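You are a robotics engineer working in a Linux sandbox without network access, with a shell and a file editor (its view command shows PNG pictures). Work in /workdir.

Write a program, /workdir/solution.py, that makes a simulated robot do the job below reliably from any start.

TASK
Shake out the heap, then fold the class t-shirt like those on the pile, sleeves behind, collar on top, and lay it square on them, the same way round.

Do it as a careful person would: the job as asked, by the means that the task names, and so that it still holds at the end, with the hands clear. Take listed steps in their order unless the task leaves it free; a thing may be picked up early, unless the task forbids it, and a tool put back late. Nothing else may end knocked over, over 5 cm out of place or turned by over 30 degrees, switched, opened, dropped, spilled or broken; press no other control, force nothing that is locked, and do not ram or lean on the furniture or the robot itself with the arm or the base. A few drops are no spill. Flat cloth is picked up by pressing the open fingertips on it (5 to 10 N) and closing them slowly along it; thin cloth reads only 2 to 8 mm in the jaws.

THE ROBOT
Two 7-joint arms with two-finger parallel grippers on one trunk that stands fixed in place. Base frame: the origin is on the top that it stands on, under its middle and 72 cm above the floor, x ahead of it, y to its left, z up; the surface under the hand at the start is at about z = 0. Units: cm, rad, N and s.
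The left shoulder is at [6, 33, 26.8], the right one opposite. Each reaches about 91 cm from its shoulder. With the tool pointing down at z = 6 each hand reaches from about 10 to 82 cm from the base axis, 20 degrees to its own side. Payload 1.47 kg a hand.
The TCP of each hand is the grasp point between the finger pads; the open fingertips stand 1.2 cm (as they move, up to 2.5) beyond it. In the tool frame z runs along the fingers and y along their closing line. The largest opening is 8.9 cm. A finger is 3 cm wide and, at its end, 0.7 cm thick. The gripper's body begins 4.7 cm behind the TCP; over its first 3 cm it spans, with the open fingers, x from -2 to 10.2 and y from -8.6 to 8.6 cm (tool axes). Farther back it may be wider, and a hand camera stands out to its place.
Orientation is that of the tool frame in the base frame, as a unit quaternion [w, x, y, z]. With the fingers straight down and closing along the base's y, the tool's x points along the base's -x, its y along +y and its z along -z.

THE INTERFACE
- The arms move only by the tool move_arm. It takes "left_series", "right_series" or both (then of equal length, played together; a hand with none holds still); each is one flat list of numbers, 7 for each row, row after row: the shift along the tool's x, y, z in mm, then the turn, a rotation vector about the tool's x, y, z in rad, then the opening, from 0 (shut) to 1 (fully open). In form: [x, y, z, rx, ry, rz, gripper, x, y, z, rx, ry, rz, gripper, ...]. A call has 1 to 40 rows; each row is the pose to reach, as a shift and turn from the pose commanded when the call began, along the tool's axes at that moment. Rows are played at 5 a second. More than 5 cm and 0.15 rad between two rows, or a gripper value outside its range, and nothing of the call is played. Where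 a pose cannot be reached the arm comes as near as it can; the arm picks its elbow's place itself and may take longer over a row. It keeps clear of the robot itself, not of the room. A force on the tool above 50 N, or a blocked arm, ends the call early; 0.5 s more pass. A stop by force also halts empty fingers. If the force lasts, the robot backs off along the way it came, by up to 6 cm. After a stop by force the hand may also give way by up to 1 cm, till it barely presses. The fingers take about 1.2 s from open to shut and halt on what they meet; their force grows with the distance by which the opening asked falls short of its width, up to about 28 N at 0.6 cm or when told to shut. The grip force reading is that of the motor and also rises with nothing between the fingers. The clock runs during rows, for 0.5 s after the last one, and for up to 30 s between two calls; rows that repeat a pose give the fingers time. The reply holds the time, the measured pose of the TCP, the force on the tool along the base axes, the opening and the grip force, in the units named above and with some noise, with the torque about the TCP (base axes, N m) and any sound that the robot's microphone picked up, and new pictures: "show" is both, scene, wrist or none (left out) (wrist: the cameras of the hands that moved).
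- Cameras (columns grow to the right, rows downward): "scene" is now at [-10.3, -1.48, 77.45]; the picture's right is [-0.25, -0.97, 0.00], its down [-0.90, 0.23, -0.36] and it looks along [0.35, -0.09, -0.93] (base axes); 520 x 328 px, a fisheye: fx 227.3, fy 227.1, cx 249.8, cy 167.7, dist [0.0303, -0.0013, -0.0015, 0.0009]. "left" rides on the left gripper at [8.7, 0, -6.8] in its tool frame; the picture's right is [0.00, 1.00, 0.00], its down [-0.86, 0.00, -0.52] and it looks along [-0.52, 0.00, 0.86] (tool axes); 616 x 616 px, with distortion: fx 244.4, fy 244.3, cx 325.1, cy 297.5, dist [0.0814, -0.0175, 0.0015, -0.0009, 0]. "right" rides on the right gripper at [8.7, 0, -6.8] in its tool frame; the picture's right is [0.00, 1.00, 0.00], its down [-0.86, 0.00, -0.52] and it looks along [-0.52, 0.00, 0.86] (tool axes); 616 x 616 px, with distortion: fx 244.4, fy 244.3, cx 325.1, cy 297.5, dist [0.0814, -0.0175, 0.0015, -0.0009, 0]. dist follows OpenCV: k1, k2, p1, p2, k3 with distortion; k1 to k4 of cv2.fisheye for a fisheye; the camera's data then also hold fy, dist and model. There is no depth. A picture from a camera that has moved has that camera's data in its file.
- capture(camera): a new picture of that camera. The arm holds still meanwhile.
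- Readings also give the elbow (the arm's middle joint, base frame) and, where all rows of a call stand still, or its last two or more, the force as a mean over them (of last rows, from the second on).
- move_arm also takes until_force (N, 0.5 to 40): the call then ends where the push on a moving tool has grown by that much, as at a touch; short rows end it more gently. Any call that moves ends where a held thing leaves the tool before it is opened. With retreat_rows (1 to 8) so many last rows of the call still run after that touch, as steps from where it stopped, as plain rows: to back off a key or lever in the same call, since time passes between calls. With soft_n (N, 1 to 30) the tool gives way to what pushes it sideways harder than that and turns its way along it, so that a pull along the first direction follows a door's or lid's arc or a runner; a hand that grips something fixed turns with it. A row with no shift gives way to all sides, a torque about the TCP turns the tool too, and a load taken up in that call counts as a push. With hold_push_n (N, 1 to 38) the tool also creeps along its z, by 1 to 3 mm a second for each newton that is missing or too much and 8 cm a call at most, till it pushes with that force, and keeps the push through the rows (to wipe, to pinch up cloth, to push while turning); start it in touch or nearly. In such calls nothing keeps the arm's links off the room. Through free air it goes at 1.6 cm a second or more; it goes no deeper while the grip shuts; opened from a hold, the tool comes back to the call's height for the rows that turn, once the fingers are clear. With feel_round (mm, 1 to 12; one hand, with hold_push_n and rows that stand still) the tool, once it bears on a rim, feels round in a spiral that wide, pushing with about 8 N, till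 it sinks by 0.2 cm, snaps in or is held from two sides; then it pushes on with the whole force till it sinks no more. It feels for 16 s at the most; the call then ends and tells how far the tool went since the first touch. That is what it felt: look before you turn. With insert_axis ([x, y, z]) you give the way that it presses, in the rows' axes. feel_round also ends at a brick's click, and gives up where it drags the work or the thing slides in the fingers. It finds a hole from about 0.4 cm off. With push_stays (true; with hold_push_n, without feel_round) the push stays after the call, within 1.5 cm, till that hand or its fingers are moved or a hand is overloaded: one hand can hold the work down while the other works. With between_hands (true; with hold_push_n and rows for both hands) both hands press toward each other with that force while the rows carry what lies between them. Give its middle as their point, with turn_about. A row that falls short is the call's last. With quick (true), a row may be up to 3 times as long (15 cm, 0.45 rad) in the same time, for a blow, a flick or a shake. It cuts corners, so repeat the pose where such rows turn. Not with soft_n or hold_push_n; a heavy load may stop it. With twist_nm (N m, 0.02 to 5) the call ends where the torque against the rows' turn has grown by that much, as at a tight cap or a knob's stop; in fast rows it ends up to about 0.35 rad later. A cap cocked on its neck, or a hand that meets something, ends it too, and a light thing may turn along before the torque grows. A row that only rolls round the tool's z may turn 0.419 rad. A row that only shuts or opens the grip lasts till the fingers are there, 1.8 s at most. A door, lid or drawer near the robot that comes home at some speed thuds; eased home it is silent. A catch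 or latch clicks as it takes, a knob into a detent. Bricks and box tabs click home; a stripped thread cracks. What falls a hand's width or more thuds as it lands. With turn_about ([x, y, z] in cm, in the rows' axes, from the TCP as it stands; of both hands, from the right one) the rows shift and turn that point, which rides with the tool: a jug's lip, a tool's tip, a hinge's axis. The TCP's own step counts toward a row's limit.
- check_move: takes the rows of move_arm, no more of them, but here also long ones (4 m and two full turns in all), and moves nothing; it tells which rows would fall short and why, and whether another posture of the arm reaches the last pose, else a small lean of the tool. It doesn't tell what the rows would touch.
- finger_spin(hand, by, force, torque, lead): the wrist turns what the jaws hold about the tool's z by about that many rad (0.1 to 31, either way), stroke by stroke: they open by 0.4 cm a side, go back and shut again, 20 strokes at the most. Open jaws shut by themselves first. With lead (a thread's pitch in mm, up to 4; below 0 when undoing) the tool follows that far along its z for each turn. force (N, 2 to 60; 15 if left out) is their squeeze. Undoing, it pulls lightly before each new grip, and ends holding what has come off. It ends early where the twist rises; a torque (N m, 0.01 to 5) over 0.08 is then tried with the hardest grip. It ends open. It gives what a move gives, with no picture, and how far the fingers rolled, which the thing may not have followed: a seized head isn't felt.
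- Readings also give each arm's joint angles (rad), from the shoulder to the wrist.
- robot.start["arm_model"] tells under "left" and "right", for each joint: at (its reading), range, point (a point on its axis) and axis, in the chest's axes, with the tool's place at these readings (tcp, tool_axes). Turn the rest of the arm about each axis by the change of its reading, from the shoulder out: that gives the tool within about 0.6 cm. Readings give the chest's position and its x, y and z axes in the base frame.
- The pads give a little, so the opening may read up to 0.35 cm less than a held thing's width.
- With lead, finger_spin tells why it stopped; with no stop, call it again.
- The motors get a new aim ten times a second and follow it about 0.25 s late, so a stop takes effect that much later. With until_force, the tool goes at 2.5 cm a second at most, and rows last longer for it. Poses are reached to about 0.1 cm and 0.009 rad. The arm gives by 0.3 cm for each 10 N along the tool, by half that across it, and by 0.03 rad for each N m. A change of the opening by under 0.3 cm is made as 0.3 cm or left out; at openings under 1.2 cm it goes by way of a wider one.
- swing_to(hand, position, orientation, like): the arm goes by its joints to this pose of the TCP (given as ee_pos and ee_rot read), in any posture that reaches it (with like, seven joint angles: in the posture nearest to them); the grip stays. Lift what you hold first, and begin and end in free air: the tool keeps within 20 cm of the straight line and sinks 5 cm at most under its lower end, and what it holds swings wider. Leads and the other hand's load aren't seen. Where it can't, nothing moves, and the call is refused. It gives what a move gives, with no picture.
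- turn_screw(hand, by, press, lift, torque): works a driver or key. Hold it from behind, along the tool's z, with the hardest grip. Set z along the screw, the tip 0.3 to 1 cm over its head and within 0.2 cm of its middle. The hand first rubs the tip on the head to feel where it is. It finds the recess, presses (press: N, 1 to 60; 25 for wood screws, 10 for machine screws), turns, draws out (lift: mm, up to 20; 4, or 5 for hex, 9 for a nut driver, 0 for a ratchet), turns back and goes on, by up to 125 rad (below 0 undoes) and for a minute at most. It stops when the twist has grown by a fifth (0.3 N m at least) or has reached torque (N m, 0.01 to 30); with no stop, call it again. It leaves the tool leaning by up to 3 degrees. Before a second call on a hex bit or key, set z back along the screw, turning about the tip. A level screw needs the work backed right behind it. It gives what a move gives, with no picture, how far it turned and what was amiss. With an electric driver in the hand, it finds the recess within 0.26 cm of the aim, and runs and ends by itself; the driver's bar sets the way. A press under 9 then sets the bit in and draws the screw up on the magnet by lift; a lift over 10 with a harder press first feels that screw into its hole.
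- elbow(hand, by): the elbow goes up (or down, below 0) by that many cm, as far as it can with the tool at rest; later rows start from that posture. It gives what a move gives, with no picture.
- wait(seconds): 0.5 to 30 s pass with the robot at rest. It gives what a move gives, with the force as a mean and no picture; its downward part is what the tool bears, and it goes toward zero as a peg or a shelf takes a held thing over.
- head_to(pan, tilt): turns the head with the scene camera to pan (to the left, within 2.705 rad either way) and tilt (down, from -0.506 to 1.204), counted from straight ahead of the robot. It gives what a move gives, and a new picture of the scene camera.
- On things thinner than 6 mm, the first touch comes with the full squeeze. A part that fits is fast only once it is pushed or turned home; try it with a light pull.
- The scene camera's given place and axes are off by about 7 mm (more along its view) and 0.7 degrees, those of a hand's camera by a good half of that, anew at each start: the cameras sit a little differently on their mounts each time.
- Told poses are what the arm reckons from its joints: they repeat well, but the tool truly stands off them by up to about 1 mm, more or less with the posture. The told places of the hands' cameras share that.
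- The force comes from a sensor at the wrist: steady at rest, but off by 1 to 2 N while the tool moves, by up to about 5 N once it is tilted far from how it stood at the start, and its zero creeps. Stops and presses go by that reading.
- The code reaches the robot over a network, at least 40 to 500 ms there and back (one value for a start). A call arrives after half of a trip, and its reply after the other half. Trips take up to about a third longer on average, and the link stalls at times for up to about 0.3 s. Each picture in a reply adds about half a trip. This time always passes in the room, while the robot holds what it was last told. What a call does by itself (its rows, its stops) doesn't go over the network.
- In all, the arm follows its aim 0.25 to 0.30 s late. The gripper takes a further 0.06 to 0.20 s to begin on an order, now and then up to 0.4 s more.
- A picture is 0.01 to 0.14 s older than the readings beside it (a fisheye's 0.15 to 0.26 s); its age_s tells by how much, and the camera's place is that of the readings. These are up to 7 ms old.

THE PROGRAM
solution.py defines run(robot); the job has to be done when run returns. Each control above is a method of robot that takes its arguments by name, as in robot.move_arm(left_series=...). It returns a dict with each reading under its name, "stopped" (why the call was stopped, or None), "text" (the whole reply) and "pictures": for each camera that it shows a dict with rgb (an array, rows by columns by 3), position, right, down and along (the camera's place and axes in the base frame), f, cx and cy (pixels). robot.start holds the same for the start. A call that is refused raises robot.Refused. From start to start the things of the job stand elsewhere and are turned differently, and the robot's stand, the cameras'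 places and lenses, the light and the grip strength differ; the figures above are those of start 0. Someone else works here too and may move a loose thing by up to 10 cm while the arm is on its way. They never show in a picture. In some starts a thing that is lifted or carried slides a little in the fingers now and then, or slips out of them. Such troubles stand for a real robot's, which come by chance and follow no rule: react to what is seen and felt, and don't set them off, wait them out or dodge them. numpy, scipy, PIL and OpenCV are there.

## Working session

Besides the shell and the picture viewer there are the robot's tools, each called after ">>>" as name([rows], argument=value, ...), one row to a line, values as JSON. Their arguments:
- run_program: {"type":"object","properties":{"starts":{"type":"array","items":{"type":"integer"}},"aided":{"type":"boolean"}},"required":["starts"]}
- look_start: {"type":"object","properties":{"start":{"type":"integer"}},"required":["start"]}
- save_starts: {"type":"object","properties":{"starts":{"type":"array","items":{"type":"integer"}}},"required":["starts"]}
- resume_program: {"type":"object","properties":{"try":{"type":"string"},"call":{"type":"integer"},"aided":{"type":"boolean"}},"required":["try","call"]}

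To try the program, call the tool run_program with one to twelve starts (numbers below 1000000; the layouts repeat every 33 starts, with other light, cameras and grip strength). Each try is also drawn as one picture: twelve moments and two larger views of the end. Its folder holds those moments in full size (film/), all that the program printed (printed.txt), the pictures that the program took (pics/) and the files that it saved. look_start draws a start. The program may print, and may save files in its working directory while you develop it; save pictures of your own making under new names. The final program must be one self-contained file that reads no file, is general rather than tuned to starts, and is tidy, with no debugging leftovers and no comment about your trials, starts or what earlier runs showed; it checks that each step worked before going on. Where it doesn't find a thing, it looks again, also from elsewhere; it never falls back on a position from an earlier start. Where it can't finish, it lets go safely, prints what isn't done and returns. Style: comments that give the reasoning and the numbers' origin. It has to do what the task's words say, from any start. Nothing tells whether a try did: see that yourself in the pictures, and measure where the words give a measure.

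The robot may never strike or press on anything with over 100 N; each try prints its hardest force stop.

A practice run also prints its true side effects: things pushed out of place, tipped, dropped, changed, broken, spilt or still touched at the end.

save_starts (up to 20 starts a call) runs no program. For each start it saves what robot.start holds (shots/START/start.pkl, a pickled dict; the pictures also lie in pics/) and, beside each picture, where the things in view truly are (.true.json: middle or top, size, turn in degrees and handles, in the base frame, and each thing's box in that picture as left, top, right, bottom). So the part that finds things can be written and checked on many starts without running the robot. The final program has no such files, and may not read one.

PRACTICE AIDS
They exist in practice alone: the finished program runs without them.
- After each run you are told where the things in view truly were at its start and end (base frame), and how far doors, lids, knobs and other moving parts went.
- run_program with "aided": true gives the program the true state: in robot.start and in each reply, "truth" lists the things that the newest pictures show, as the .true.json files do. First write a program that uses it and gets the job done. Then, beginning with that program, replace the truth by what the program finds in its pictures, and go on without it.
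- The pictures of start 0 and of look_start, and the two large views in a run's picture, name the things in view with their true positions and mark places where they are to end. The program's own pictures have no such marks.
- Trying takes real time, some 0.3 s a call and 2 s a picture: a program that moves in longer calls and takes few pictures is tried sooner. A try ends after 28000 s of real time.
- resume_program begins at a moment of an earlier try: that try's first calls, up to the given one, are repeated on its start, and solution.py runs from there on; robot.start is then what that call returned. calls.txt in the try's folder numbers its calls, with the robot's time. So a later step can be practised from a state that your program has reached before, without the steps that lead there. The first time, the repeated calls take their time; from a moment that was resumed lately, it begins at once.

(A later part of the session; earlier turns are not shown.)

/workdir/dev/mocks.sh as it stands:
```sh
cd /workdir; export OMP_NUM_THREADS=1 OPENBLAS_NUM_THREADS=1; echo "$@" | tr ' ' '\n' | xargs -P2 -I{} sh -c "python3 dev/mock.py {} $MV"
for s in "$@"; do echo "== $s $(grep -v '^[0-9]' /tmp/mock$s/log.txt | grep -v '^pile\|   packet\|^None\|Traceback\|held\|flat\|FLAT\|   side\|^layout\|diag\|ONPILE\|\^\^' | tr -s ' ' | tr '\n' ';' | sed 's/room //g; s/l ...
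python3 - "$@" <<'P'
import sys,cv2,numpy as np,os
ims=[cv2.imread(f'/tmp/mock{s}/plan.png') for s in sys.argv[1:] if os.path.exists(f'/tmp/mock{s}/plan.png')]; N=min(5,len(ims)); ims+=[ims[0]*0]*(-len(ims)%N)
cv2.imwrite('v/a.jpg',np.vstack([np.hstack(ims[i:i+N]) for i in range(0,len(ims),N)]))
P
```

```bash
cd /workdir; for s in 3 36 5 38 24 57 15 10; do echo == $s; grep -v '^[0-9]\|^pile$' runs/035_start$s/log.txt | cut -c1-220; grep -i 'short' runs/035_start$s/log.txt | sed 's/ q[-0-9.,]*//g' | cut -c1-420; done
```

```text
== 3
pile -19.9,-16.4 -68.2 21.1,17.2,5.9
   station -3.6,13.6 168
   room lifting_ways lr 62 0.1 lean0 0.19
plan left -12.0,21.9,0.6,-1.3,0.1,-0.2,0.0 | -9.3,-27.3,30.7,-2.2,0.6,-1.0,0.0 | -17.6,-6.4,7.2,-2.3,0.0,-0.4,0.0
plan right -14.7,9.5,0.6,4.3,0.0,0.1,0.0 | -21.1,-32.0,30.7,3.6,0.7,-0.5,0.0 | -29.4,-11.1,7.2,3.5,0.2,-0.2,0.0
margins 0.1,1.5,1.5,1.5,1.5,1.4,1.4,1.5,1.2,1.4,1.3,1.3,1.3,1.4,1.4,1.4 each other 1.1,1.5,2.2,1.7,1.6,1.4,1.4,1.8,1.3,1.4,1.4,1.5,1.8,2.4,1.4,1.4
ERR down 0.01,0.05,0.31,-0.00,0.00,-0.00 0.00,-0.02,0.31,0.00,0.00,0.00 None
ERR pinch 0.12,-0.14,-0.88,-0.00,0.00,-0.00 0.02,0.05,-0.86,0.00,-0.00,-0.00 None
ERR lifted -0.00,0.02,0.01,-0.01,-0.00,0.00 0.03,-0.01,0.09,-0.00,0.00,0.00 None
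ERR 3 0.02,0.02,0.03,0.00,-0.00,-0.00 -0.01,0.03,-0.01,0.00,0.00,-0.00 None
ERR 8 -0.02,0.06,-0.08,0.00,0.01,0.00 -0.13,0.05,0.11,-0.00,0.00,-0.00 None
ERR 15 0.02,0.03,0.04,-0.00,-0.01,-0.00 -0.03,0.07,-0.04,-0.00,-0.00,-0.01 None
== 36
pile -19.9,-16.3 -68.2 21.2,17.6,6.0
   station -3.6,15.0 174
   room lifting_ways lr 66 0.2 lean0 0.15
plan left -12.9,22.3,0.6,-1.2,0.1,-0.1,0.0 | -9.3,-27.1,30.8,-2.1,0.6,-0.9,0.0 | -17.6,-6.2,7.3,-2.3,0.0,-0.3,0.0
plan right -14.2,9.7,0.6,4.2,0.1,0.0,0.0 | -21.1,-31.8,30.8,3.2,0.7,-0.8,0.0 | -29.4,-11.0,7.3,3.1,0.2,-0.3,0.0
margins 0.2,1.5,1.5,1.5,1.4,1.5,1.5,1.5,1.1,1.3,1.5,1.3,1.5,1.4,1.4,1.5 each other 1.1,1.5,1.8,1.8,1.6,1.5,1.5,1.5,1.2,1.3,1.5,1.5,1.5,1.8,1.4,1.5
ERR down -0.05,-0.00,0.32,0.00,-0.00,0.01 0.01,-0.02,0.33,-0.00,-0.00,-0.00 None
ERR pinch 0.02,-0.19,-0.82,0.00,-0.00,0.01 0.05,0.06,-0.78,-0.00,-0.00,-0.00 None
ERR lifted 0.05,0.03,-0.06,-0.00,-0.00,-0.00 0.01,-0.01,-0.06,0.00,0.00,0.00 None
ERR 3 0.09,0.03,-0.03,0.00,-0.00,-0.00 -0.03,-0.05,0.07,-0.00,0.00,0.00 None
ERR 8 -0.30,-0.05,-0.00,-0.00,-0.00,0.00 0.01,-0.04,-0.08,0.00,0.00,0.00 None
ERR 15 0.09,-0.09,-0.08,0.00,0.00,-0.01 0.02,0.07,-0.00,-0.00,0.00,0.00 None
== 5
pile -20.4,-14.0 -71.6 21.0,17.2,6.0
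   station -3.6,13.6 168
   room lifting_ways lr 62 0.2 lean0 0.21
plan left -12.0,21.9,0.6,-1.3,0.1,-0.2,0.0 | -10.4,-25.5,30.8,-2.2,0.5,-1.0,0.0 | -17.5,-4.1,7.3,-2.4,-0.0,-0.4,0.0
plan right -14.7,9.5,0.6,4.3,0.0,0.1,0.0 | -22.5,-29.5,30.8,3.5,0.7,-0.6,0.0 | -29.6,-8.1,7.3,3.4,0.2,-0.2,0.0
margins 0.2,1.5,1.5,1.5,1.5,1.7,1.5,1.5,1.2,1.3,1.5,1.4,1.5,1.5,1.4,1.4 each other 1.0,1.7,2.6,2.2,1.9,1.7,1.5,1.5,1.3,1.3,1.5,1.5,1.8,2.5,1.4,1.4
ERR down 0.05,0.02,0.31,-0.00,0.00,-0.00 0.02,-0.07,0.33,0.01,-0.00,-0.00 None
ERR pinch 0.09,-0.22,-0.90,-0.00,0.00,0.00 0.02,0.01,-0.71,0.00,0.00,-0.00 None
ERR lifted 0.10,-0.01,-0.35,-0.00,-0.00,0.00 0.06,-0.03,0.02,-0.01,-0.00,0.00 None
ERR 3 -0.03,0.07,0.09,0.00,0.00,-0.00 -0.03,0.12,0.07,-0.00,0.00,0.00 None
ERR 8 0.14,-0.04,-0.12,0.00,-0.00,0.01 0.12,0.06,0.23,0.00,-0.00,0.00 None
ERR 15 0.03,-0.03,-0.12,-0.00,0.00,-0.01 0.04,-0.17,-0.20,0.00,0.01,-0.01 None
== 38
pile -19.3,-14.6 -72.5 21.6,17.8,5.9
   station -3.6,15.0 174
   room lifting_ways lr 63 0.2 lean0 0.18
plan left -12.9,22.3,0.6,-1.2,0.1,-0.2,0.0 | -9.7,-26.3,30.7,-2.2,0.6,-1.0,0.0 | -16.5,-4.8,7.2,-2.4,-0.0,-0.4,0.0
plan right -14.2,9.7,0.6,4.3,0.0,0.1,0.0 | -21.8,-30.1,30.7,3.4,0.8,-0.8,0.0 | -28.6,-8.6,7.2,3.4,0.2,-0.2,0.0
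margins 0.2,1.5,1.5,1.5,1.2,1.6,1.6,1.5,0.9,1.1,1.4,1.5,1.5,1.4,1.4,1.4 each other 1.2,2.4,2.7,1.8,1.5,1.6,1.6,1.5,1.0,1.2,1.4,1.5,1.8,2.5,1.4,1.4
Traceback (most recent call last):
  File "<string>", line 2104, in run
  File "solution.py", line 18, in dry
    j.touch_down({h: changed(q, opening=DEEP_SPAN) for h, q in at_row(ways, 0).items()}); err('down', 0)
    ~~~~~~~~~~~~^^^^^^^^^^^^^^^^^^^^^^^^^^^^^^^^^^^^^^^^^^^^^^^^^^^^^^^^^^^^^^^^^^^^^^^^
  File "<string>", line 950, in touch_down
  File "<string>", line 889, in travel
  File "<string>", line 900, in follow
  File "<string>", line 732, in move
<run_path>.Setback: a hand falls short of where it is sent

35 [91 t=68.1 c=6] follow<travel L -13.0,23.1,9.5,-1.1,0.1,-0.2 w5.9 F0 R -15.9,9.4,9.0,4.3,0.3,0.0 w6.01 F1  left hand out of reach, approached as far as the arm can: row 10 (row 10: the arm would meet the robot's body; short by 0.4 cm and 0.0 rad)
37 [94 t=70.6 c=6] follow<travel L -13.0,23.1,9.5,-1.1,0.1,-0.2 w5.9 F-0 R -14.7,9.6,4.9,4.3,0.1,0.1 w6.01 F-0  left hand out of reach, approached as far as the arm can: row 1 (row 1: the arm would meet the robot's body; short by 4.6 cm and 0.052 rad)
38 [95 t=71.6 c=6] follow<travel L -13.0,23.1,9.5,-1.1,0.1,-0.2 w5.9 F0 R -14.7,9.6,4.9,4.3,0.1,0.1 w6.01 F-0  left hand out of reach, approached as far as the arm can: row 1 (row 1: the arm would meet the robot's body; short by 4.6 cm and 0.052 rad)
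<run_path>.Setback: a hand falls short of where it is sent
== 24
pile -18.9,-12.3 -58.8 21.1,17.5,5.9
   station -3.6,13.6 168
   room lifting_ways lr 62 0.4 lean0 0.26
plan left -12.0,21.9,0.6,-1.3,0.1,-0.2,0.0 | -6.6,-21.3,30.7,-2.1,0.7,-0.9,0.0 | -18.3,-2.0,7.2,-2.1,0.0,-0.4,0.0
plan right -14.7,9.5,0.6,4.3,0.0,0.1,0.0 | -17.5,-27.9,30.7,3.7,0.8,-0.5,0.0 | -29.1,-8.6,7.2,3.7,0.2,-0.1,0.0
margins 0.4,1.5,1.5,1.5,1.4,1.5,1.5,1.4,1.1,1.2,1.4,1.5,1.4,1.5,1.4,1.4 each other 1.1,1.6,2.3,1.9,1.5,1.5,1.5,1.4,1.3,1.3,1.4,1.5,1.8,2.5,1.4,1.4
ERR down 0.00,0.07,0.31,0.00,0.00,-0.00 -0.06,0.05,0.26,-0.00,0.00,0.00 None
ERR pinch 0.15,-0.16,-0.55,0.00,0.00,-0.00 0.00,0.07,-0.85,-0.00,0.00,0.00 None
ERR lifted -0.06,0.04,-0.06,-0.00,-0.00,0.00 0.02,0.03,0.01,-0.00,-0.00,0.00 None
ERR 3 0.08,0.02,0.10,-0.00,-0.01,0.01 -0.02,-0.04,-0.04,-0.00,0.00,-0.00 None
ERR 8 0.12,0.08,0.18,0.01,0.01,0.00 0.18,-0.04,-0.19,0.00,-0.00,0.00 None
ERR 15 0.07,0.04,-0.06,-0.01,0.00,-0.00 -0.01,0.08,0.11,-0.00,-0.00,-0.00 None
== 57
pile -18.3,-12.0 -58.0 20.8,17.1,5.8
   station -3.6,13.6 168
   room lifting_ways lr 62 0.2 lean0 0.20
plan left -12.0,21.9,0.6,-1.3,0.1,-0.2,0.0 | -6.0,-20.8,30.6,-2.1,0.7,-0.9,0.0 | -17.9,-1.7,7.1,-2.1,0.1,-0.4,0.0
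plan right -14.7,9.5,0.6,4.3,0.0,0.1,0.0 | -16.7,-27.5,30.6,3.7,0.8,-0.5,0.0 | -28.7,-8.5,7.1,3.7,0.3,-0.1,0.0
margins 0.2,1.5,1.5,1.5,1.3,1.4,1.5,1.4,1.0,1.3,1.5,1.5,1.4,1.5,1.5,1.4 each other 1.0,1.8,2.3,1.8,1.5,1.4,1.5,1.4,1.4,1.3,1.5,1.7,2.1,2.8,1.5,1.4
ERR down -0.01,-0.06,0.29,0.00,-0.00,0.00 0.03,-0.03,0.33,-0.01,0.01,-0.00 None
ERR pinch 0.10,-0.18,-0.70,0.00,0.00,0.00 0.07,0.03,-0.84,-0.01,0.00,-0.01 None
ERR lifted 0.08,-0.01,-0.04,-0.00,-0.00,-0.01 0.01,0.02,0.01,-0.00,-0.01,0.00 None
ERR 3 -0.04,-0.05,-0.01,-0.00,0.00,0.00 -0.10,-0.02,0.01,-0.00,0.01,0.01 None
ERR 8 0.15,-0.04,-0.04,0.00,-0.00,0.00 0.20,0.02,0.18,0.01,0.00,0.00 None
ERR 15 -0.02,0.00,-0.05,-0.00,0.00,-0.01 -0.04,0.05,-0.02,-0.00,0.00,-0.00 None
== 15
pile -15.7,-10.2 -49.4 21.1,17.3,6.0
   station -3.6,13.6 168
   room lifting_ways lr 50 0.5 lean0 0.06
plan left -12.0,21.9,0.6,-4.5,0.0,0.0,0.0 | -2.2,-17.0,30.8,-4.5,1.0,-0.6,0.0 | -16.8,0.1,7.3,-5.1,0.2,-0.3,0.0
plan right -14.7,9.5,0.6,4.3,0.0,0.0,0.0 | -11.8,-25.3,30.8,3.9,0.5,-0.1,0.0 | -26.5,-8.2,7.3,3.8,0.2,-0.2,0.0
margins 0.5,1.4,1.5,1.5,1.3,1.4,1.5,1.3,0.8,1.1,0.8,1.5,1.6,1.6,1.5,1.7 each other 1.3,1.4,1.7,1.8,1.7,1.4,1.5,1.5,1.4,1.4,1.5,1.5,1.6,1.6,1.5,1.7
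ERR down 0.14,0.08,0.31,-0.00,0.01,0.00 0.02,0.04,0.30,0.00,0.00,0.00 None
ERR pinch 0.13,0.18,-0.77,-0.00,0.01,0.00 0.03,0.10,-0.87,0.00,0.00,-0.00 None
ERR lifted 0.02,-0.04,0.07,0.00,-0.00,-0.00 0.08,-0.04,-0.16,0.00,0.00,0.01 None
ERR 3 0.05,-0.02,0.05,-0.00,0.00,0.00 -0.03,-0.05,-0.05,0.00,0.00,-0.00 None
ERR 8 0.05,0.03,-0.01,0.01,0.00,0.01 -0.08,0.09,0.00,-0.00,-0.01,0.00 None
ERR 15 -0.04,0.06,0.01,-0.00,0.00,0.00 0.14,-0.09,-0.22,-0.00,0.01,-0.01 None
== 10
pile -23.6,-3.3 -64.7 20.8,17.1,5.9
   station -22.4,-27.0 -162
   room lifting_ways lr 50 1.0 lean0 0.04
plan left -33.9,-23.9,0.6,-4.0,0.0,-0.0,0.0 | -12.4,-13.5,30.7,-5.2,0.7,-0.8,0.0 | -22.0,6.8,7.2,-5.4,0.1,-0.3,0.0
plan right -30.0,-36.0,0.6,5.0,0.0,-0.0,0.0 | -23.9,-18.9,30.7,3.6,0.4,-0.5,0.0 | -33.5,1.4,7.2,3.6,0.2,-0.3,0.0
margins 1.2,1.5,1.5,1.5,1.5,1.5,1.4,1.4,1.0,1.5,1.7,1.5,1.4,1.5,1.5,1.5 each other 1.5,3.1,2.1,1.5,1.6,1.5,1.8,1.4,1.5,1.5,1.7,1.5,1.5,1.7,1.5,1.5
ERR down 0.12,-0.08,0.21,-0.00,0.00,-0.01 0.05,-0.00,0.30,-0.00,0.00,0.00 None
ERR pinch 0.23,-0.13,-0.82,0.00,0.00,-0.00 0.04,0.04,-0.82,-0.01,0.00,-0.00 None
ERR lifted -0.15,0.03,-0.17,0.00,-0.00,0.00 -0.00,-0.06,-0.01,0.00,-0.00,-0.00 None
ERR 3 -0.04,-0.02,-0.06,0.00,-0.00,-0.00 0.02,0.00,-0.04,0.00,-0.00,0.00 None
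ERR 8 -0.03,-0.01,0.16,-0.01,-0.00,-0.00 0.03,-0.07,-0.04,-0.00,-0.00,-0.00 None
ERR 15 -0.05,0.03,0.02,0.01,0.01,0.01 -0.02,0.01,-0.04,0.01,0.01,-0.00 None
```

```bash
cd /workdir; for s in 38 36 5; do echo == $s; sed -n '/station/,$p' runs/035_start$s/log.txt | grep '^[0-9]' | head -22 | cut -c1-250; done; cat runs/03[01]*/log.txt runs/02*/log.txt | grep -o 'the arm would [a-z '"'"']*\|: [a-z '"'"']*; short' | sort | uniq -c
```

```text
== 38
25 [62 t=47.4 c=6] set_elbow<set_elbows L 29.5,37.8,43.0,0.2,0.0,-0.0 w2.95 F0 q0.0,-0.7,-0.1,1.9,-0.1,1.9,0.1 R -19.3,-14.6,5.9,-0.0,-0.0,0.0 w0.0 F0 q2.0,-0.3,0.5,2.8,0.3,0.6,2.3  
26 [65 t=48.9 c=6] swing<set_elbow L 29.5,37.8,43.0,0.2,0.0,-0.0 w2.95 F0 q-0.5,-0.7,0.1,1.9,0.1,1.9,-0.1 R -19.3,-14.6,5.9,-0.0,-0.0,0.0 w0.0 F0 q2.0,-0.3,0.5,2.8,0.3,0.6,2.3  
27 [69 t=50.5 c=6] set_elbow<set_elbows L 29.5,37.8,43.0,0.2,0.0,-0.0 w2.95 F-0 q-1.1,-0.8,0.4,1.9,0.3,2.0,-0.5 R -19.3,-14.6,5.9,-0.0,-0.0,0.0 w0.0 F-0 q2.0,-0.3,0.5,2.8,0.3,0.6,2.3  
28 [74 t=52.4 c=6] set_elbow<set_elbows L 29.5,37.8,43.0,0.2,0.0,-0.0 w2.95 F-0 q-1.1,-0.8,0.4,1.9,0.3,2.0,-0.5 R -19.3,-14.6,5.9,-0.0,0.0,0.0 w0.0 F1 q1.3,-0.9,1.3,2.7,1.0,1.1,1.8  
29 [78 t=55.3 c=6] follow<travel L 23.9,22.0,39.5,-0.2,-0.0,-0.0 w3.74 F0 q-0.9,-1.2,0.5,2.1,0.5,2.1,-0.6 R -11.0,-20.5,29.0,1.2,0.0,-0.0 w1.51 F-0 q1.9,-1.0,0.3,2.5,0.3,1.7,0.9  
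30 [80 t=56.5 c=6] set_elbow<set_elbows L 23.9,22.0,39.5,-0.1,-0.0,-0.0 w3.74 F0 q-0.9,-1.2,0.5,2.1,0.5,2.1,-0.6 R -11.0,-20.5,29.0,1.2,0.0,-0.0 w1.51 F0 q1.6,-1.1,0.4,2.5,0.4,1.7,0.7  
31 [82 t=58.5 c=6] follow<travel L 7.1,12.1,35.1,-0.6,0.0,0.0 w4.68 F0 q-0.5,-1.5,0.4,2.1,0.6,2.4,-0.6 R -10.9,-20.5,29.0,2.7,-0.0,-0.0 w3.38 F-0 q2.1,-1.0,0.2,2.5,0.2,1.6,-0.4  
32 [83 t=59.9 c=6] set_elbow<set_elbows L 7.2,12.0,35.1,-0.6,0.0,0.0 w4.68 F-0 q-0.5,-1.5,0.4,2.1,0.6,2.4,-0.6 R -10.9,-20.5,29.0,2.7,0.0,0.0 w3.38 F0 q1.7,-1.1,0.4,2.5,0.4,1.7,-0.8  
33 [85 t=61.7 c=6] follow<travel L -10.4,20.1,30.7,-1.0,0.0,-0.0 w5.62 F-0 q-0.1,-1.8,0.2,2.2,0.5,2.7,-0.7 R -11.0,-20.5,29.0,4.2,0.0,-0.0 w5.29 F-0 q2.1,-0.9,0.2,2.5,0.2,1.6,-1.9  
34 [86 t=63.2 c=6] set_elbow<set_elbows L -10.4,20.0,30.8,-1.0,0.0,-0.0 w5.62 F-0 q-0.1,-1.8,0.2,2.2,0.5,2.7,-0.7 R -11.1,-20.5,29.0,4.2,0.0,-0.0 w5.29 F-0 q1.6,-1.1,0.5,2.5,0.4,1.7,-2.3  
35 [91 t=68.1 c=6] follow<travel L -13.0,23.1,9.5,-1.1,0.1,-0.2 w5.9 F0 q1.8,-1.6,1.1,2.9,1.0,1.5,0.9 R -15.9,9.4,9.0,4.3,0.3,0.0 w6.01 F1 q0.0,-0.5,2.0,2.1,0.2,1.0,-2.3  left hand out of reach, approached as far as the arm can: row 10 (row 10: the a
36 [93 t=69.5 c=6] set_elbow<set_elbows L -13.0,23.1,9.5,-1.1,0.1,-0.2 w5.9 F-0 q1.8,-1.6,1.1,2.9,1.0,1.5,0.9 R -15.8,9.4,9.0,4.3,0.3,0.0 w6.01 F0 q0.2,-0.9,1.7,2.0,0.7,1.1,-2.6  
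37 [94 t=70.6 c=6] follow<travel L -13.0,23.1,9.5,-1.1,0.1,-0.2 w5.9 F-0 q1.8,-1.6,1.1,2.9,1.0,1.5,0.9 R -14.7,9.6,4.9,4.3,0.1,0.1 w6.01 F-0 q0.2,-0.8,1.8,2.2,0.9,0.9,-2.8  left hand out of reach, approached as far as the arm can: row 1 (row 1: the a
38 [95 t=71.6 c=6] follow<travel L -13.0,23.1,9.5,-1.1,0.1,-0.2 w5.9 F0 q1.8,-1.6,1.1,2.9,1.0,1.5,0.9 R -14.7,9.6,4.9,4.3,0.1,0.1 w6.01 F-0 q0.2,-0.8,1.8,2.2,0.9,0.9,-2.8  left hand out of reach, approached as far as the arm can: row 1 (row 1: the ar
39 [96 t=72.8 c=6] back_out<follow L -13.0,23.1,9.5,-1.1,0.1,-0.2 w5.9 F0 q1.8,-1.6,1.1,2.9,1.0,1.5,0.9 R -15.8,9.5,9.0,4.3,0.3,0.0 w6.01 F0 q0.2,-0.9,1.7,2.0,0.7,1.1,-2.6  
40 [97 t=73.8 c=6] back_out<follow L -13.0,23.1,9.5,-1.1,0.1,-0.2 w5.9 F0 q1.8,-1.6,1.1,2.9,1.0,1.5,0.9 R -15.9,9.4,9.0,4.3,0.3,0.0 w6.01 F-0 q0.2,-0.9,1.7,2.0,0.7,1.1,-2.6  
41 [99 t=74.8 c=6] back_out<follow L -13.0,23.1,9.5,-1.1,0.1,-0.2 w5.9 F0 q1.8,-1.6,1.1,2.9,1.0,1.5,0.9 R -15.9,9.4,9.0,4.3,0.3,0.0 w6.01 F0 q0.2,-0.9,1.7,2.0,0.7,1.1,-2.6  
== 36
18 [55 t=41.1 c=5] set_elbow<set_elbows L 29.6,37.7,43.0,0.2,0.0,-0.0 w3.0 F-0 q-1.2,-0.8,0.4,1.9,0.3,2.0,-0.5 R -20.0,-16.2,6.0,0.0,0.0,0.0 w0.0 F-0 q2.4,-0.3,0.2,2.8,0.1,0.6,2.5  
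19 [60 t=43.3 c=5] set_elbow<set_elbows L 29.6,37.7,43.0,0.2,0.0,-0.0 w3.0 F-0 q-1.2,-0.8,0.4,1.9,0.3,2.0,-0.5 R -20.0,-16.2,5.9,0.0,0.0,0.0 w0.0 F-0 q1.3,-0.9,1.3,2.7,1.0,1.1,1.8  
20 [66 t=46.8 c=5] follow<travel L 23.9,22.0,39.4,-0.1,-0.0,0.0 w3.84 F-0 q-0.9,-1.2,0.5,2.1,0.5,2.1,-0.6 R -11.5,-21.3,29.0,1.2,-0.0,-0.0 w1.48 F0 q1.9,-1.0,0.3,2.5,0.3,1.7,1.0  
21 [67 t=48.2 c=5] set_elbow<set_elbows L 23.9,22.0,39.4,-0.1,-0.0,0.0 w3.84 F-0 q-0.9,-1.2,0.5,2.1,0.5,2.1,-0.6 R -11.4,-21.3,29.0,1.2,0.0,-0.0 w1.48 F-1 q1.7,-1.1,0.4,2.5,0.4,1.7,0.8  
22 [69 t=50.2 c=5] follow<travel L 7.6,12.0,35.0,-0.6,0.0,-0.0 w4.71 F-0 q-0.5,-1.5,0.4,2.1,0.6,2.4,-0.6 R -11.1,-20.9,29.0,2.6,0.0,0.0 w3.36 F-0 q2.2,-1.0,0.2,2.5,0.2,1.6,-0.3  
23 [71 t=51.8 c=5] set_elbow<set_elbows L 7.6,12.0,35.1,-0.6,0.0,-0.0 w4.71 F-0 q-0.5,-1.5,0.4,2.1,0.6,2.4,-0.6 R -11.1,-20.9,29.0,2.6,0.0,0.0 w3.36 F0 q1.7,-1.1,0.4,2.5,0.4,1.7,-0.6  
24 [73 t=53.7 c=5] follow<travel L -10.0,19.5,30.7,-1.0,0.0,-0.0 w5.57 F-0 q-0.1,-1.8,0.2,2.2,0.6,2.7,-0.6 R -10.3,-20.6,29.2,4.1,-0.0,0.0 w5.21 F-0 q2.2,-1.0,0.1,2.5,0.1,1.6,-1.8  
25 [75 t=55.3 c=5] set_elbow<set_elbows L -10.0,19.6,30.8,-1.0,0.0,-0.0 w5.57 F-0 q-0.1,-1.8,0.2,2.2,0.6,2.7,-0.6 R -10.3,-20.6,29.2,4.1,-0.0,0.0 w5.21 F0 q1.7,-1.1,0.4,2.5,0.4,1.7,-2.2  
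26 [80 t=60.7 c=5] follow<travel L -12.9,23.2,8.8,-1.1,0.1,-0.2 w5.87 F-0 q2.0,-1.2,0.9,3.0,0.7,1.2,1.2 R -14.6,9.2,9.2,4.2,0.2,0.0 w6.0 F0 q0.1,-0.6,1.9,2.1,0.5,1.0,-2.5  
27 [82 t=62.1 c=5] set_elbow<set_elbows L -13.0,23.2,8.9,-1.1,0.1,-0.2 w5.87 F-0 q2.0,-1.2,0.9,3.0,0.7,1.2,1.2 R -14.7,9.3,9.3,4.2,0.2,0.0 w6.0 F-0 q0.2,-0.9,1.7,2.0,0.8,1.2,-2.7  
28 [85 t=64.2 c=5] follow<travel L -13.0,22.3,0.9,-1.2,0.1,-0.1 w5.87 F-0 q2.4,-0.5,0.5,3.1,0.2,0.5,1.5 R -14.2,9.7,0.9,4.2,0.1,0.0 w6.0 F0 q0.1,-0.9,1.9,2.2,1.0,0.9,-2.8  
29 [86 t=65.5 c=5] set_elbow<set_elbows L -13.0,22.3,0.9,-1.2,0.1,-0.1 w5.87 F0 q2.4,-0.5,0.5,3.1,0.2,0.5,1.5 R -14.2,9.7,0.9,4.2,0.1,0.0 w6.0 F0 q0.1,-0.9,1.9,2.2,1.0,0.9,-2.8  
30 [89 t=68.8 c=5] dry<run L -12.9,22.1,-0.2,-1.2,0.1,-0.1 w0.0 F-0 q2.4,-0.4,0.5,3.1,0.2,0.4,1.5 R -14.1,9.8,-0.2,4.2,0.1,0.0 w0.0 F-0 q0.1,-0.9,1.9,2.2,1.0,0.9,-2.9  
31 [92 t=70.3 c=5] dry<run L -12.9,22.4,3.9,-1.1,0.2,-0.2 w0.0 F-0 q2.3,-0.6,0.7,3.0,0.1,0.8,1.7 R -14.2,9.7,3.9,4.2,0.4,-0.1 w0.0 F-0 q0.0,-1.1,1.9,1.8,0.6,1.3,-2.6  
32 [93 t=71.8 c=5] set_elbow<set_elbows L -12.9,22.4,4.0,-1.1,0.2,-0.2 w0.0 F0 q2.1,-0.7,1.0,3.0,0.4,0.8,1.5 R -14.2,9.7,4.0,4.2,0.4,-0.1 w0.0 F-1 q0.0,-1.0,1.9,1.8,0.6,1.3,-2.6  
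33 [95 t=74.1 c=5] dry<run L -12.8,22.4,21.0,-1.2,0.0,-0.2 w0.0 F-0 q2.2,-1.2,0.5,2.8,0.3,1.4,1.2 R -14.2,9.6,21.1,4.2,0.3,-0.0 w0.0 F0 q0.2,-0.8,1.6,1.8,0.5,1.5,-2.6  
34 [103 t=80.3 c=5] dry<run L -9.6,-27.2,30.8,-2.1,0.6,-0.9 w0.0 F-0 q0.2,-1.0,1.5,2.0,0.3,0.4,-0.2 R -21.0,-31.9,30.7,3.2,0.7,-0.8 w0.0 F-0 q0.7,-1.0,1.4,1.7,0.5,2.7,-1.5  
35 [109 t=85.2 c=5] dry<run L -17.5,-6.3,7.2,-2.3,0.0,-0.3 w0.0 F0 q0.6,-0.4,1.7,2.5,0.5,0.4,-0.4 R -29.4,-10.9,7.3,3.1,0.2,-0.3 w0.0 F-1 q0.5,-1.4,1.4,1.9,1.2,2.0,-1.4  
36 [111 t=87.1 c=5] set_elbow<set_elbows L -17.5,-6.4,7.2,-2.3,0.0,-0.3 w0.0 F0 q0.6,-0.9,1.6,2.4,1.1,0.7,-0.8 R -29.4,-10.9,7.3,3.1,0.2,-0.3 w0.0 F-0 q0.5,-1.4,1.4,1.9,1.2,2.0,-1.4  
37 [113 t=89.2 c=5] set_elbow<set_elbows L -17.5,-6.4,7.2,-2.3,0.0,-0.3 w0.0 F0 q0.6,-0.9,1.6,2.4,1.1,0.7,-0.8 R -29.4,-10.8,7.3,3.1,0.2,-0.3 w0.0 F0 q0.1,-0.4,2.4,2.0,0.4,1.3,-0.8  
38 [115 t=90.9 c=5] let_go<dry L -17.8,-3.9,14.7,-2.3,0.0,-0.3 w5.97 F-0 q0.8,-0.9,1.3,2.4,0.9,0.9,-0.7 R -31.3,-8.6,14.7,3.1,0.2,-0.3 w6.0 F-0 q0.0,-0.4,2.4,1.8,0.3,1.5,-0.8  
== 5
26 [58 t=43.9 c=6] set_elbow<set_elbows L 29.5,37.8,43.0,0.2,0.0,0.0 w3.04 F0 q0.1,-0.7,-0.1,1.9,-0.1,1.9,0.1 R -20.5,-13.9,6.0,-0.0,0.0,0.0 w0.0 F0 q2.2,-0.2,0.4,2.7,0.1,0.6,2.4  
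27 [60 t=45.2 c=6] swing<set_elbow L 29.5,37.8,43.0,0.2,0.0,0.0 w3.04 F-0 q-0.5,-0.7,0.1,1.9,0.1,1.9,-0.1 R -20.5,-13.9,6.0,-0.0,0.0,0.0 w0.0 F0 q2.2,-0.2,0.4,2.7,0.1,0.6,2.4  
28 [63 t=46.7 c=6] set_elbow<set_elbows L 29.5,37.8,43.1,0.2,0.0,0.0 w3.04 F-0 q-1.1,-0.8,0.4,1.9,0.3,2.0,-0.5 R -20.5,-13.9,6.0,-0.0,0.0,0.0 w0.0 F0 q2.2,-0.2,0.4,2.7,0.1,0.6,2.4  
29 [68 t=48.6 c=6] set_elbow<set_elbows L 29.5,37.8,43.1,0.2,0.0,0.0 w3.04 F0 q-1.1,-0.8,0.4,1.9,0.3,2.0,-0.5 R -20.5,-13.9,5.9,-0.0,0.0,0.0 w0.0 F0 q1.2,-0.9,1.3,2.7,1.0,1.1,1.8  
30 [71 t=51.7 c=6] follow<travel L 23.7,21.8,39.5,-0.2,-0.0,0.0 w3.84 F0 q-0.9,-1.2,0.5,2.1,0.5,2.1,-0.6 R -11.0,-20.7,29.0,1.2,0.0,-0.0 w1.44 F-0 q1.9,-1.0,0.3,2.5,0.3,1.7,0.9  
31 [73 t=52.8 c=6] set_elbow<set_elbows L 23.7,21.8,39.5,-0.2,-0.0,0.0 w3.84 F-0 q-0.9,-1.2,0.5,2.1,0.5,2.1,-0.6 R -11.0,-20.7,29.0,1.2,-0.0,-0.0 w1.44 F0 q1.7,-1.1,0.4,2.5,0.4,1.7,0.8  
32 [74 t=54.6 c=6] follow<travel L 7.0,12.0,35.1,-0.6,0.0,0.0 w4.72 F-0 q-0.5,-1.5,0.4,2.1,0.6,2.4,-0.6 R -11.0,-20.5,29.0,2.7,-0.0,-0.0 w3.32 F0 q2.2,-1.0,0.2,2.5,0.1,1.6,-0.4  
33 [75 t=56.0 c=6] set_elbow<set_elbows L 7.1,12.0,35.1,-0.6,0.0,0.0 w4.72 F-0 q-0.5,-1.5,0.4,2.1,0.6,2.4,-0.6 R -10.9,-20.6,29.1,2.7,0.0,0.0 w3.32 F0 q1.6,-1.1,0.4,2.5,0.4,1.7,-0.8  
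34 [76 t=57.7 c=6] follow<travel L -10.6,20.3,30.7,-1.1,0.0,-0.0 w5.64 F-0 q-0.0,-1.8,0.2,2.2,0.6,2.7,-0.7 R -11.0,-20.6,29.0,4.2,0.0,-0.0 w5.2 F0 q2.1,-1.0,0.2,2.5,0.2,1.6,-1.9  
35 [78 t=59.0 c=6] set_elbow<set_elbows L -10.6,20.2,30.7,-1.1,0.0,-0.0 w5.64 F0 q-0.0,-1.8,0.2,2.2,0.6,2.7,-0.7 R -11.0,-20.6,29.0,4.2,0.0,0.0 w5.2 F-0 q1.7,-1.1,0.4,2.5,0.4,1.7,-2.2  
36 [82 t=63.5 c=6] follow<travel L -12.2,22.5,9.0,-1.2,0.2,-0.2 w6.04 F-0 q1.8,-1.5,1.1,2.9,0.9,1.5,0.8 R -16.2,8.8,9.0,4.3,0.2,0.1 w6.0 F0 q0.1,-0.5,2.0,2.1,0.2,0.9,-2.3  
37 [83 t=64.8 c=6] set_elbow<set_elbows L -12.3,22.5,9.0,-1.2,0.2,-0.2 w6.04 F-0 q1.8,-1.5,1.1,2.9,0.9,1.5,0.8 R -16.2,8.9,9.0,4.3,0.2,0.1 w6.0 F0 q0.3,-0.9,1.7,2.1,0.7,1.1,-2.6  
38 [85 t=67.1 c=6] follow<travel L -12.0,22.0,0.9,-1.3,0.1,-0.2 w6.04 F-0 q2.5,-0.5,0.4,3.1,0.0,0.5,1.5 R -14.7,9.4,0.9,4.3,0.0,0.1 w6.0 F0 q0.1,-0.8,1.9,2.2,1.0,0.8,-2.9  
39 [85 t=68.0 c=6] set_elbow<set_elbows L -12.0,21.9,0.9,-1.3,0.1,-0.2 w6.04 F-0 q2.5,-0.5,0.4,3.1,0.0,0.5,1.5 R -14.7,9.4,0.9,4.3,0.0,0.1 w6.0 F0 q0.1,-0.8,1.9,2.2,1.0,0.8,-2.9  
40 [86 t=69.0 c=6] set_elbow<set_elbows L -12.0,21.9,0.9,-1.3,0.1,-0.2 w6.04 F-0 q2.5,-0.5,0.4,3.1,0.0,0.5,1.5 R -14.7,9.4,0.9,4.3,0.0,0.1 w6.0 F0 q0.1,-0.9,1.8,2.2,1.1,1.0,-3.0  
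41 [89 t=72.2 c=6] dry<run L -11.9,21.7,-0.3,-1.3,0.1,-0.2 w0.0 F13 q2.4,-0.4,0.5,3.1,-0.0,0.4,1.6 R -14.7,9.5,-0.1,4.3,0.0,0.1 w0.0 F-0 q0.1,-1.0,1.9,2.2,1.1,0.9,-3.0  
42 [90 t=73.7 c=6] dry<run L -11.9,21.9,3.6,-1.3,0.5,-0.3 w0.0 F-1 q2.2,-0.2,0.8,2.8,-0.3,1.0,1.9 R -14.6,9.5,4.0,4.2,0.4,0.1 w0.0 F0 q0.2,-1.1,1.8,2.0,0.8,1.1,-2.6  
43 [92 t=75.4 c=6] set_elbow<set_elbows L -12.0,21.9,3.6,-1.3,0.5,-0.3 w0.0 F-1 q1.6,-0.9,1.5,2.7,0.5,1.1,1.2 R -14.6,9.5,4.0,4.2,0.4,0.1 w0.0 F0 q0.2,-1.1,1.8,2.0,0.8,1.1,-2.6  
44 [94 t=77.4 c=6] dry<run L -12.1,22.0,21.1,-1.3,0.1,-0.2 w0.0 F-1 q2.0,-1.2,0.6,2.7,0.4,1.5,0.9 R -14.7,9.6,21.1,4.4,0.4,0.1 w0.0 F0 q0.3,-1.0,1.4,1.9,0.6,1.4,-2.8  
45 [99 t=83.0 c=6] dry<run L -10.3,-25.5,30.7,-2.2,0.5,-1.0 w0.0 F-2 q0.3,-1.0,1.5,2.1,0.3,0.4,-0.3 R -22.3,-29.4,31.0,3.5,0.7,-0.6 w0.0 F1 q0.7,-1.1,1.3,1.6,0.5,2.6,-1.7  
46 [104 t=87.7 c=6] dry<run L -17.5,-4.2,7.2,-2.4,-0.0,-0.4 w0.0 F-1 q0.8,-0.4,1.5,2.7,0.5,0.2,-0.4 R -29.5,-8.3,7.1,3.4,0.2,-0.2 w0.0 F0 q0.5,-1.4,1.4,1.9,1.2,1.9,-1.7  
47 [105 t=89.2 c=6] set_elbow<set_elbows L -17.4,-4.2,7.2,-2.4,-0.0,-0.4 w0.0 F-1 q0.8,-0.9,1.6,2.6,1.2,0.6,-1.0 R -29.5,-8.3,7.1,3.4,0.2,-0.2 w0.0 F0 q0.5,-1.4,1.4,1.9,1.2,1.9,-1.7  
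      5 : the arm is stretched; short
     22 : the arm would meet the other arm; short
    274 : the arm would meet the robot's body; short
```

```bash
cd /workdir; for f in runs/035_start15 runs/035_start3 runs/035_start24 runs/031_start168 runs/031_start189 runs/031_start174 runs/031_start185 runs/031_start177; do echo == $f; tac $f/log.txt | sed '/lifting_ways/q' | tac | grep '^[0-9]' | grep -B100 -m1 'pinch<\|dry<' | grep -v set_elbow | sed 's/ R .*q[-0-9.,]* / /; s/\[.*\]//' | cut -c1-200; done
```

```text
== runs/035_start15
29  follow<travel L 22.5,20.0,38.6,-1.3,-0.0,0.0 w3.76 F-0 q-0.5,-1.1,0.4,2.1,0.4,2.0,-1.3  
31  follow<travel L 6.9,12.0,34.2,-2.7,0.0,-0.0 w4.92 F0 q0.2,-1.2,0.5,2.3,0.5,2.0,-2.1  
33  follow<travel L -9.4,18.9,30.0,-4.2,0.0,0.0 w5.8 F0 q1.1,-1.3,0.5,2.4,0.6,2.0,-2.8  
35  follow<travel L -11.9,22.0,0.9,-4.5,0.0,0.0 w6.12 F0 q2.2,-0.5,0.5,3.1,0.5,0.6,-2.3  
38  dry<run L -11.9,22.1,-0.2,-4.5,0.0,0.0 w0.0 F0 q2.2,-0.4,0.6,3.1,0.5,0.5,-2.3  
== runs/035_start3
22  follow<travel L 23.7,21.8,39.4,-0.2,-0.0,0.0 w3.81 F0 q-0.9,-1.2,0.5,2.1,0.5,2.1,-0.6  
24  follow<travel L 7.3,12.2,35.0,-0.7,0.0,0.0 w4.73 F-0 q-0.5,-1.5,0.4,2.2,0.6,2.4,-0.6  
26  follow<travel L -10.2,19.7,30.8,-1.1,0.0,0.0 w5.59 F0 q-0.1,-1.8,0.2,2.2,0.6,2.7,-0.7  
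28  follow<travel L -12.3,22.6,9.0,-1.3,0.2,-0.2 w5.92 F1 q1.8,-1.4,1.1,2.9,0.9,1.4,0.8  
30  follow<travel L -12.0,22.0,0.9,-1.3,0.1,-0.2 w5.92 F0 q2.5,-0.5,0.4,3.1,0.1,0.5,1.5  
33  dry<run L -11.9,21.8,-0.3,-1.3,0.1,-0.2 w0.0 F0 q2.4,-0.4,0.5,3.2,0.0,0.4,1.5  
== runs/035_start24
31  follow<travel L 23.5,21.5,39.6,-0.2,-0.0,-0.0 w3.8 F-0 q-0.9,-1.2,0.5,2.1,0.5,2.1,-0.6  
32  follow<travel L 6.3,12.0,35.1,-0.7,0.0,-0.0 w4.71 F-0 q-0.5,-1.5,0.4,2.1,0.6,2.4,-0.6  
34  follow<travel L -8.6,17.9,31.7,-1.0,0.0,-0.0 w5.52 F0 q-0.1,-1.8,0.3,2.2,0.6,2.7,-0.7  
36  follow<travel L -12.3,22.6,9.0,-1.3,0.2,-0.3 w5.84 F0 q2.1,-1.2,1.0,3.0,0.6,1.2,1.1  
38  follow<travel L -12.0,22.0,0.9,-1.3,0.1,-0.2 w5.84 F1 q2.5,-0.5,0.4,3.1,-0.1,0.5,1.7  
41  dry<run L -11.9,21.8,0.0,-1.3,0.1,-0.2 w0.0 F0 q2.5,-0.5,0.5,3.1,-0.1,0.4,1.7  
== runs/031_start168
183  follow<travel L -6.2,19.8,29.0,-0.7,-0.0,0.0 w4.01 F0 q1.6,-1.2,0.3,2.5,0.3,1.8,1.0  
184  follow<travel L -8.3,22.0,28.9,-1.6,0.0,-0.0 w5.03 F0 q1.9,-1.1,0.3,2.5,0.2,1.7,0.5  
185  follow<travel L -9.8,24.2,29.0,-2.4,-0.0,-0.0 w5.85 F0 q2.2,-1.1,0.2,2.5,0.2,1.7,-0.0  
187  follow<travel L -12.7,22.5,0.9,-2.5,0.0,-0.0 w5.85 F0 q2.3,-0.5,0.6,3.1,0.5,0.5,-0.2  
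190  pinch<lift_onto_pile L -12.8,22.4,0.4,-2.5,0.0,-0.0 w0.44 F8 q2.3,-0.4,0.6,3.1,0.5,0.5,-0.2  
== runs/031_start189
409  follow<travel L -5.9,19.4,29.0,-0.8,0.0,-0.0 w3.84 F0 q1.6,-1.2,0.3,2.5,0.3,1.8,1.0  
410  follow<travel L -7.8,21.5,29.0,-1.7,0.0,-0.0 w4.92 F0 q2.0,-1.1,0.2,2.5,0.2,1.7,0.4  
411  follow<travel L -10.3,23.8,24.0,-2.7,0.0,-0.0 w5.84 F0 q2.3,-1.1,0.2,2.7,0.2,1.6,-0.3  
414  follow<travel L -11.8,22.1,0.9,-2.7,0.0,0.0 w5.84 F1 q2.2,-0.5,0.6,3.1,0.5,0.6,-0.3  
417  pinch<lift_onto_pile L -11.9,21.9,0.5,-2.7,0.0,0.0 w0.68 F6 q2.2,-0.5,0.6,3.1,0.5,0.5,-0.3  
== runs/031_start174
486  follow<travel L -7.9,17.3,29.0,-1.3,-0.0,0.0 w3.93 F0 q1.7,-1.0,0.3,2.5,0.3,1.6,0.6  
488  follow<travel L -10.7,20.2,29.0,-2.9,0.0,0.0 w5.0 F0 q2.0,-1.0,0.3,2.5,0.2,1.6,-0.7  
490  follow<travel L -12.8,23.7,29.0,-4.4,0.0,-0.0 w6.12 F0 q2.2,-1.0,0.3,2.5,0.2,1.6,-2.1  
492  follow<travel L -13.0,21.0,9.1,-4.5,0.1,-0.1 w6.12 F-0 q2.0,-1.1,0.9,3.0,0.7,1.1,-2.3  
494  follow<travel L -13.1,20.4,1.0,-4.4,0.0,-0.1 w6.12 F0 q2.3,-0.5,0.5,3.1,0.3,0.5,-2.0  
496  pinch<lift_onto_pile L -13.2,20.2,0.3,-4.4,0.0,-0.1 w0.77 F8 q2.2,-0.4,0.6,3.1,0.3,0.4,-2.0  
== runs/031_start185
539  follow<travel L -9.1,18.3,29.0,-1.3,-0.0,-0.0 w3.96 F-0 q1.9,-1.0,0.3,2.5,0.2,1.6,0.7  
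541  follow<travel L -10.5,20.1,28.9,-2.9,0.0,-0.0 w4.76 F0 q2.1,-1.0,0.2,2.5,0.2,1.6,-0.7  
543  follow<travel L -11.7,21.7,29.0,-4.2,0.0,0.0 w5.68 F-0 q2.1,-1.0,0.3,2.5,0.2,1.6,-2.0  
545  follow<travel L -12.7,24.2,9.1,-4.5,0.0,0.1 w5.96 F-0 q1.9,-1.1,0.8,3.0,0.7,1.2,-2.4  
548  follow<travel L -12.7,23.9,0.9,-4.5,0.0,0.1 w5.96 F-0 q2.2,-0.5,0.6,3.1,0.6,0.6,-2.3  
550  pinch<lift_onto_pile L -12.9,23.9,0.5,-4.5,0.0,0.1 w0.84 F7 q2.2,-0.5,0.6,3.1,0.6,0.6,-2.3  
== runs/031_start177
277  follow<travel L -7.6,17.0,29.0,-1.3,0.0,0.0 w3.95 F-0 q1.7,-1.0,0.3,2.5,0.3,1.6,0.6  
279  follow<travel L -9.9,19.3,29.0,-2.9,0.0,0.0 w4.75 F-0 q2.0,-1.0,0.3,2.5,0.2,1.6,-0.8  
281  follow<travel L -11.6,21.5,28.9,-4.2,0.0,-0.0 w5.66 F-0 q2.1,-1.0,0.3,2.5,0.2,1.6,-2.0  
283  follow<travel L -12.6,21.8,9.0,-4.5,0.0,-0.0 w5.97 F-0 q1.9,-1.1,0.8,3.0,0.7,1.2,-2.4  
286  follow<travel L -12.6,21.5,0.9,-4.5,0.0,0.0 w5.97 F-0 q2.2,-0.5,0.6,3.1,0.5,0.5,-2.2  
289  pinch<lift_onto_pile L -12.7,21.4,0.5,-4.5,0.0,0.0 w0.84 F7 q2.2,-0.4,0.6,3.1,0.5,0.5,-2.2  
```

```bash
cd /workdir; diff -r src old/src034; cat src/*.py dev/dbg.py > solution.py; MV="T=400" W=260 sh dev/mocks.sh 5 24 11 15; cat src/*.py > solution.py; python3 -m py_compile solution.py && python3 -m pyflakes solution.py 2>/dev/null; awk 'length > 130' solution.py | wc -l; grep -n "open(\|import" solution.py; cp solution.py old/final036.py
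```

```text
diff -r src/i_pile.py old/src034/i_pile.py
9,11c9,10
< # Turns of the hands there, and their costs. The jaws close across the fold, or aslant from the packet's side,
< # so that they take in the side's tucked layers. The camera stands outward, or inward where the mast is in its way.
< FOLD_TURNS = {np.pi: 0.0, 2.7: 0.3, 2.7 - np.pi: 1.3}
---
> # Turns of the hands there, and their costs: best with the jaws closing across the fold and the camera outward.
> FOLD_TURNS = {np.pi: 0.0, 2.7: 0.3, 0.7: 1.0}
222d220
<         extent = [high[0] - low[0], np.ptp(np.percentile(local[:, 1], [0.05, 99.95]))]  # a side that bellies out counts in full
229c227
<                   "is not of the pile's size": np.abs(extent - size).max() < 2.2,
---
>                   "is not of the pile's size": np.abs(high - low - size).max() < 2.2,
== 5 bf 1: -0.3 -1: -0.1;bf 1: 1.8 -1: 0.9;final L-1: 32,-21 108 L1: 18,-21 51 S1: 23,-14 51 S-1: 44,5 -153; sleeves -1; hem [1]; station -3.6,15.0 174; T3 lr 66 0.1 0.18;SAYS At 348 s: the folded shirt is not of the pile's size.; hem [-1]; t lr 0 0.0 0.06; station 273 t=609.7 c=41]
== 24 bf 1: -0.4 -1: -0.3;bf 1: 1.5 -1: 0.9;final L-1: 34,20 -108 L1: 20,-20 51 S1: 23,-13 51 S-1: 44,-8 150; sleeves -1; hem [1]; station -3.6,15.0 174; T3 lr 67 0.4 0.23;SAYS At 344 s: the folded shirt is not of the pile's size.; hem [1]; station -3.6,15.0 174; T3 270 t=609.9 c=42]
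== 11 bf 1: 0.9 -1: -0.2;bf 1: 3.0 -1: 3.4;final L1: -54,16 -12 L-1: -18,1 153 S-1: -20,5 141 S1: -50,19 -6; sleeves -1; hem [1]; station 9.2,11.9 -12; T3 lr 7 1.1 0.05;SAYS At 329 s: the folded shirt is not of the pile's size.; hem [1]; station 9.2,11.9 -12; T3 lr  260 t=572.6 c=36]
== 15 bf 1: -0.7 -1: -0.3;bf 1: 1.3 -1: 0.5;final L-1: 34,20 -108 L1: 19,-23 48 S1: 20,-15 48 S-1: 42,-10 147; sleeves -1; hem [1]; station -3.6,13.6 168; T3 lr 50 -0.7 0.07;SAYS At 342 s: the folded shirt is not of the pile's size.; hem [1]; station -3.6,13.6 168;  275 t=605.1 c=36]
0
10:import itertools
12:import cv2
13:import numpy as np
14:from scipy import ndimage, optimize
15:from scipy.spatial.transform import Rotation
```

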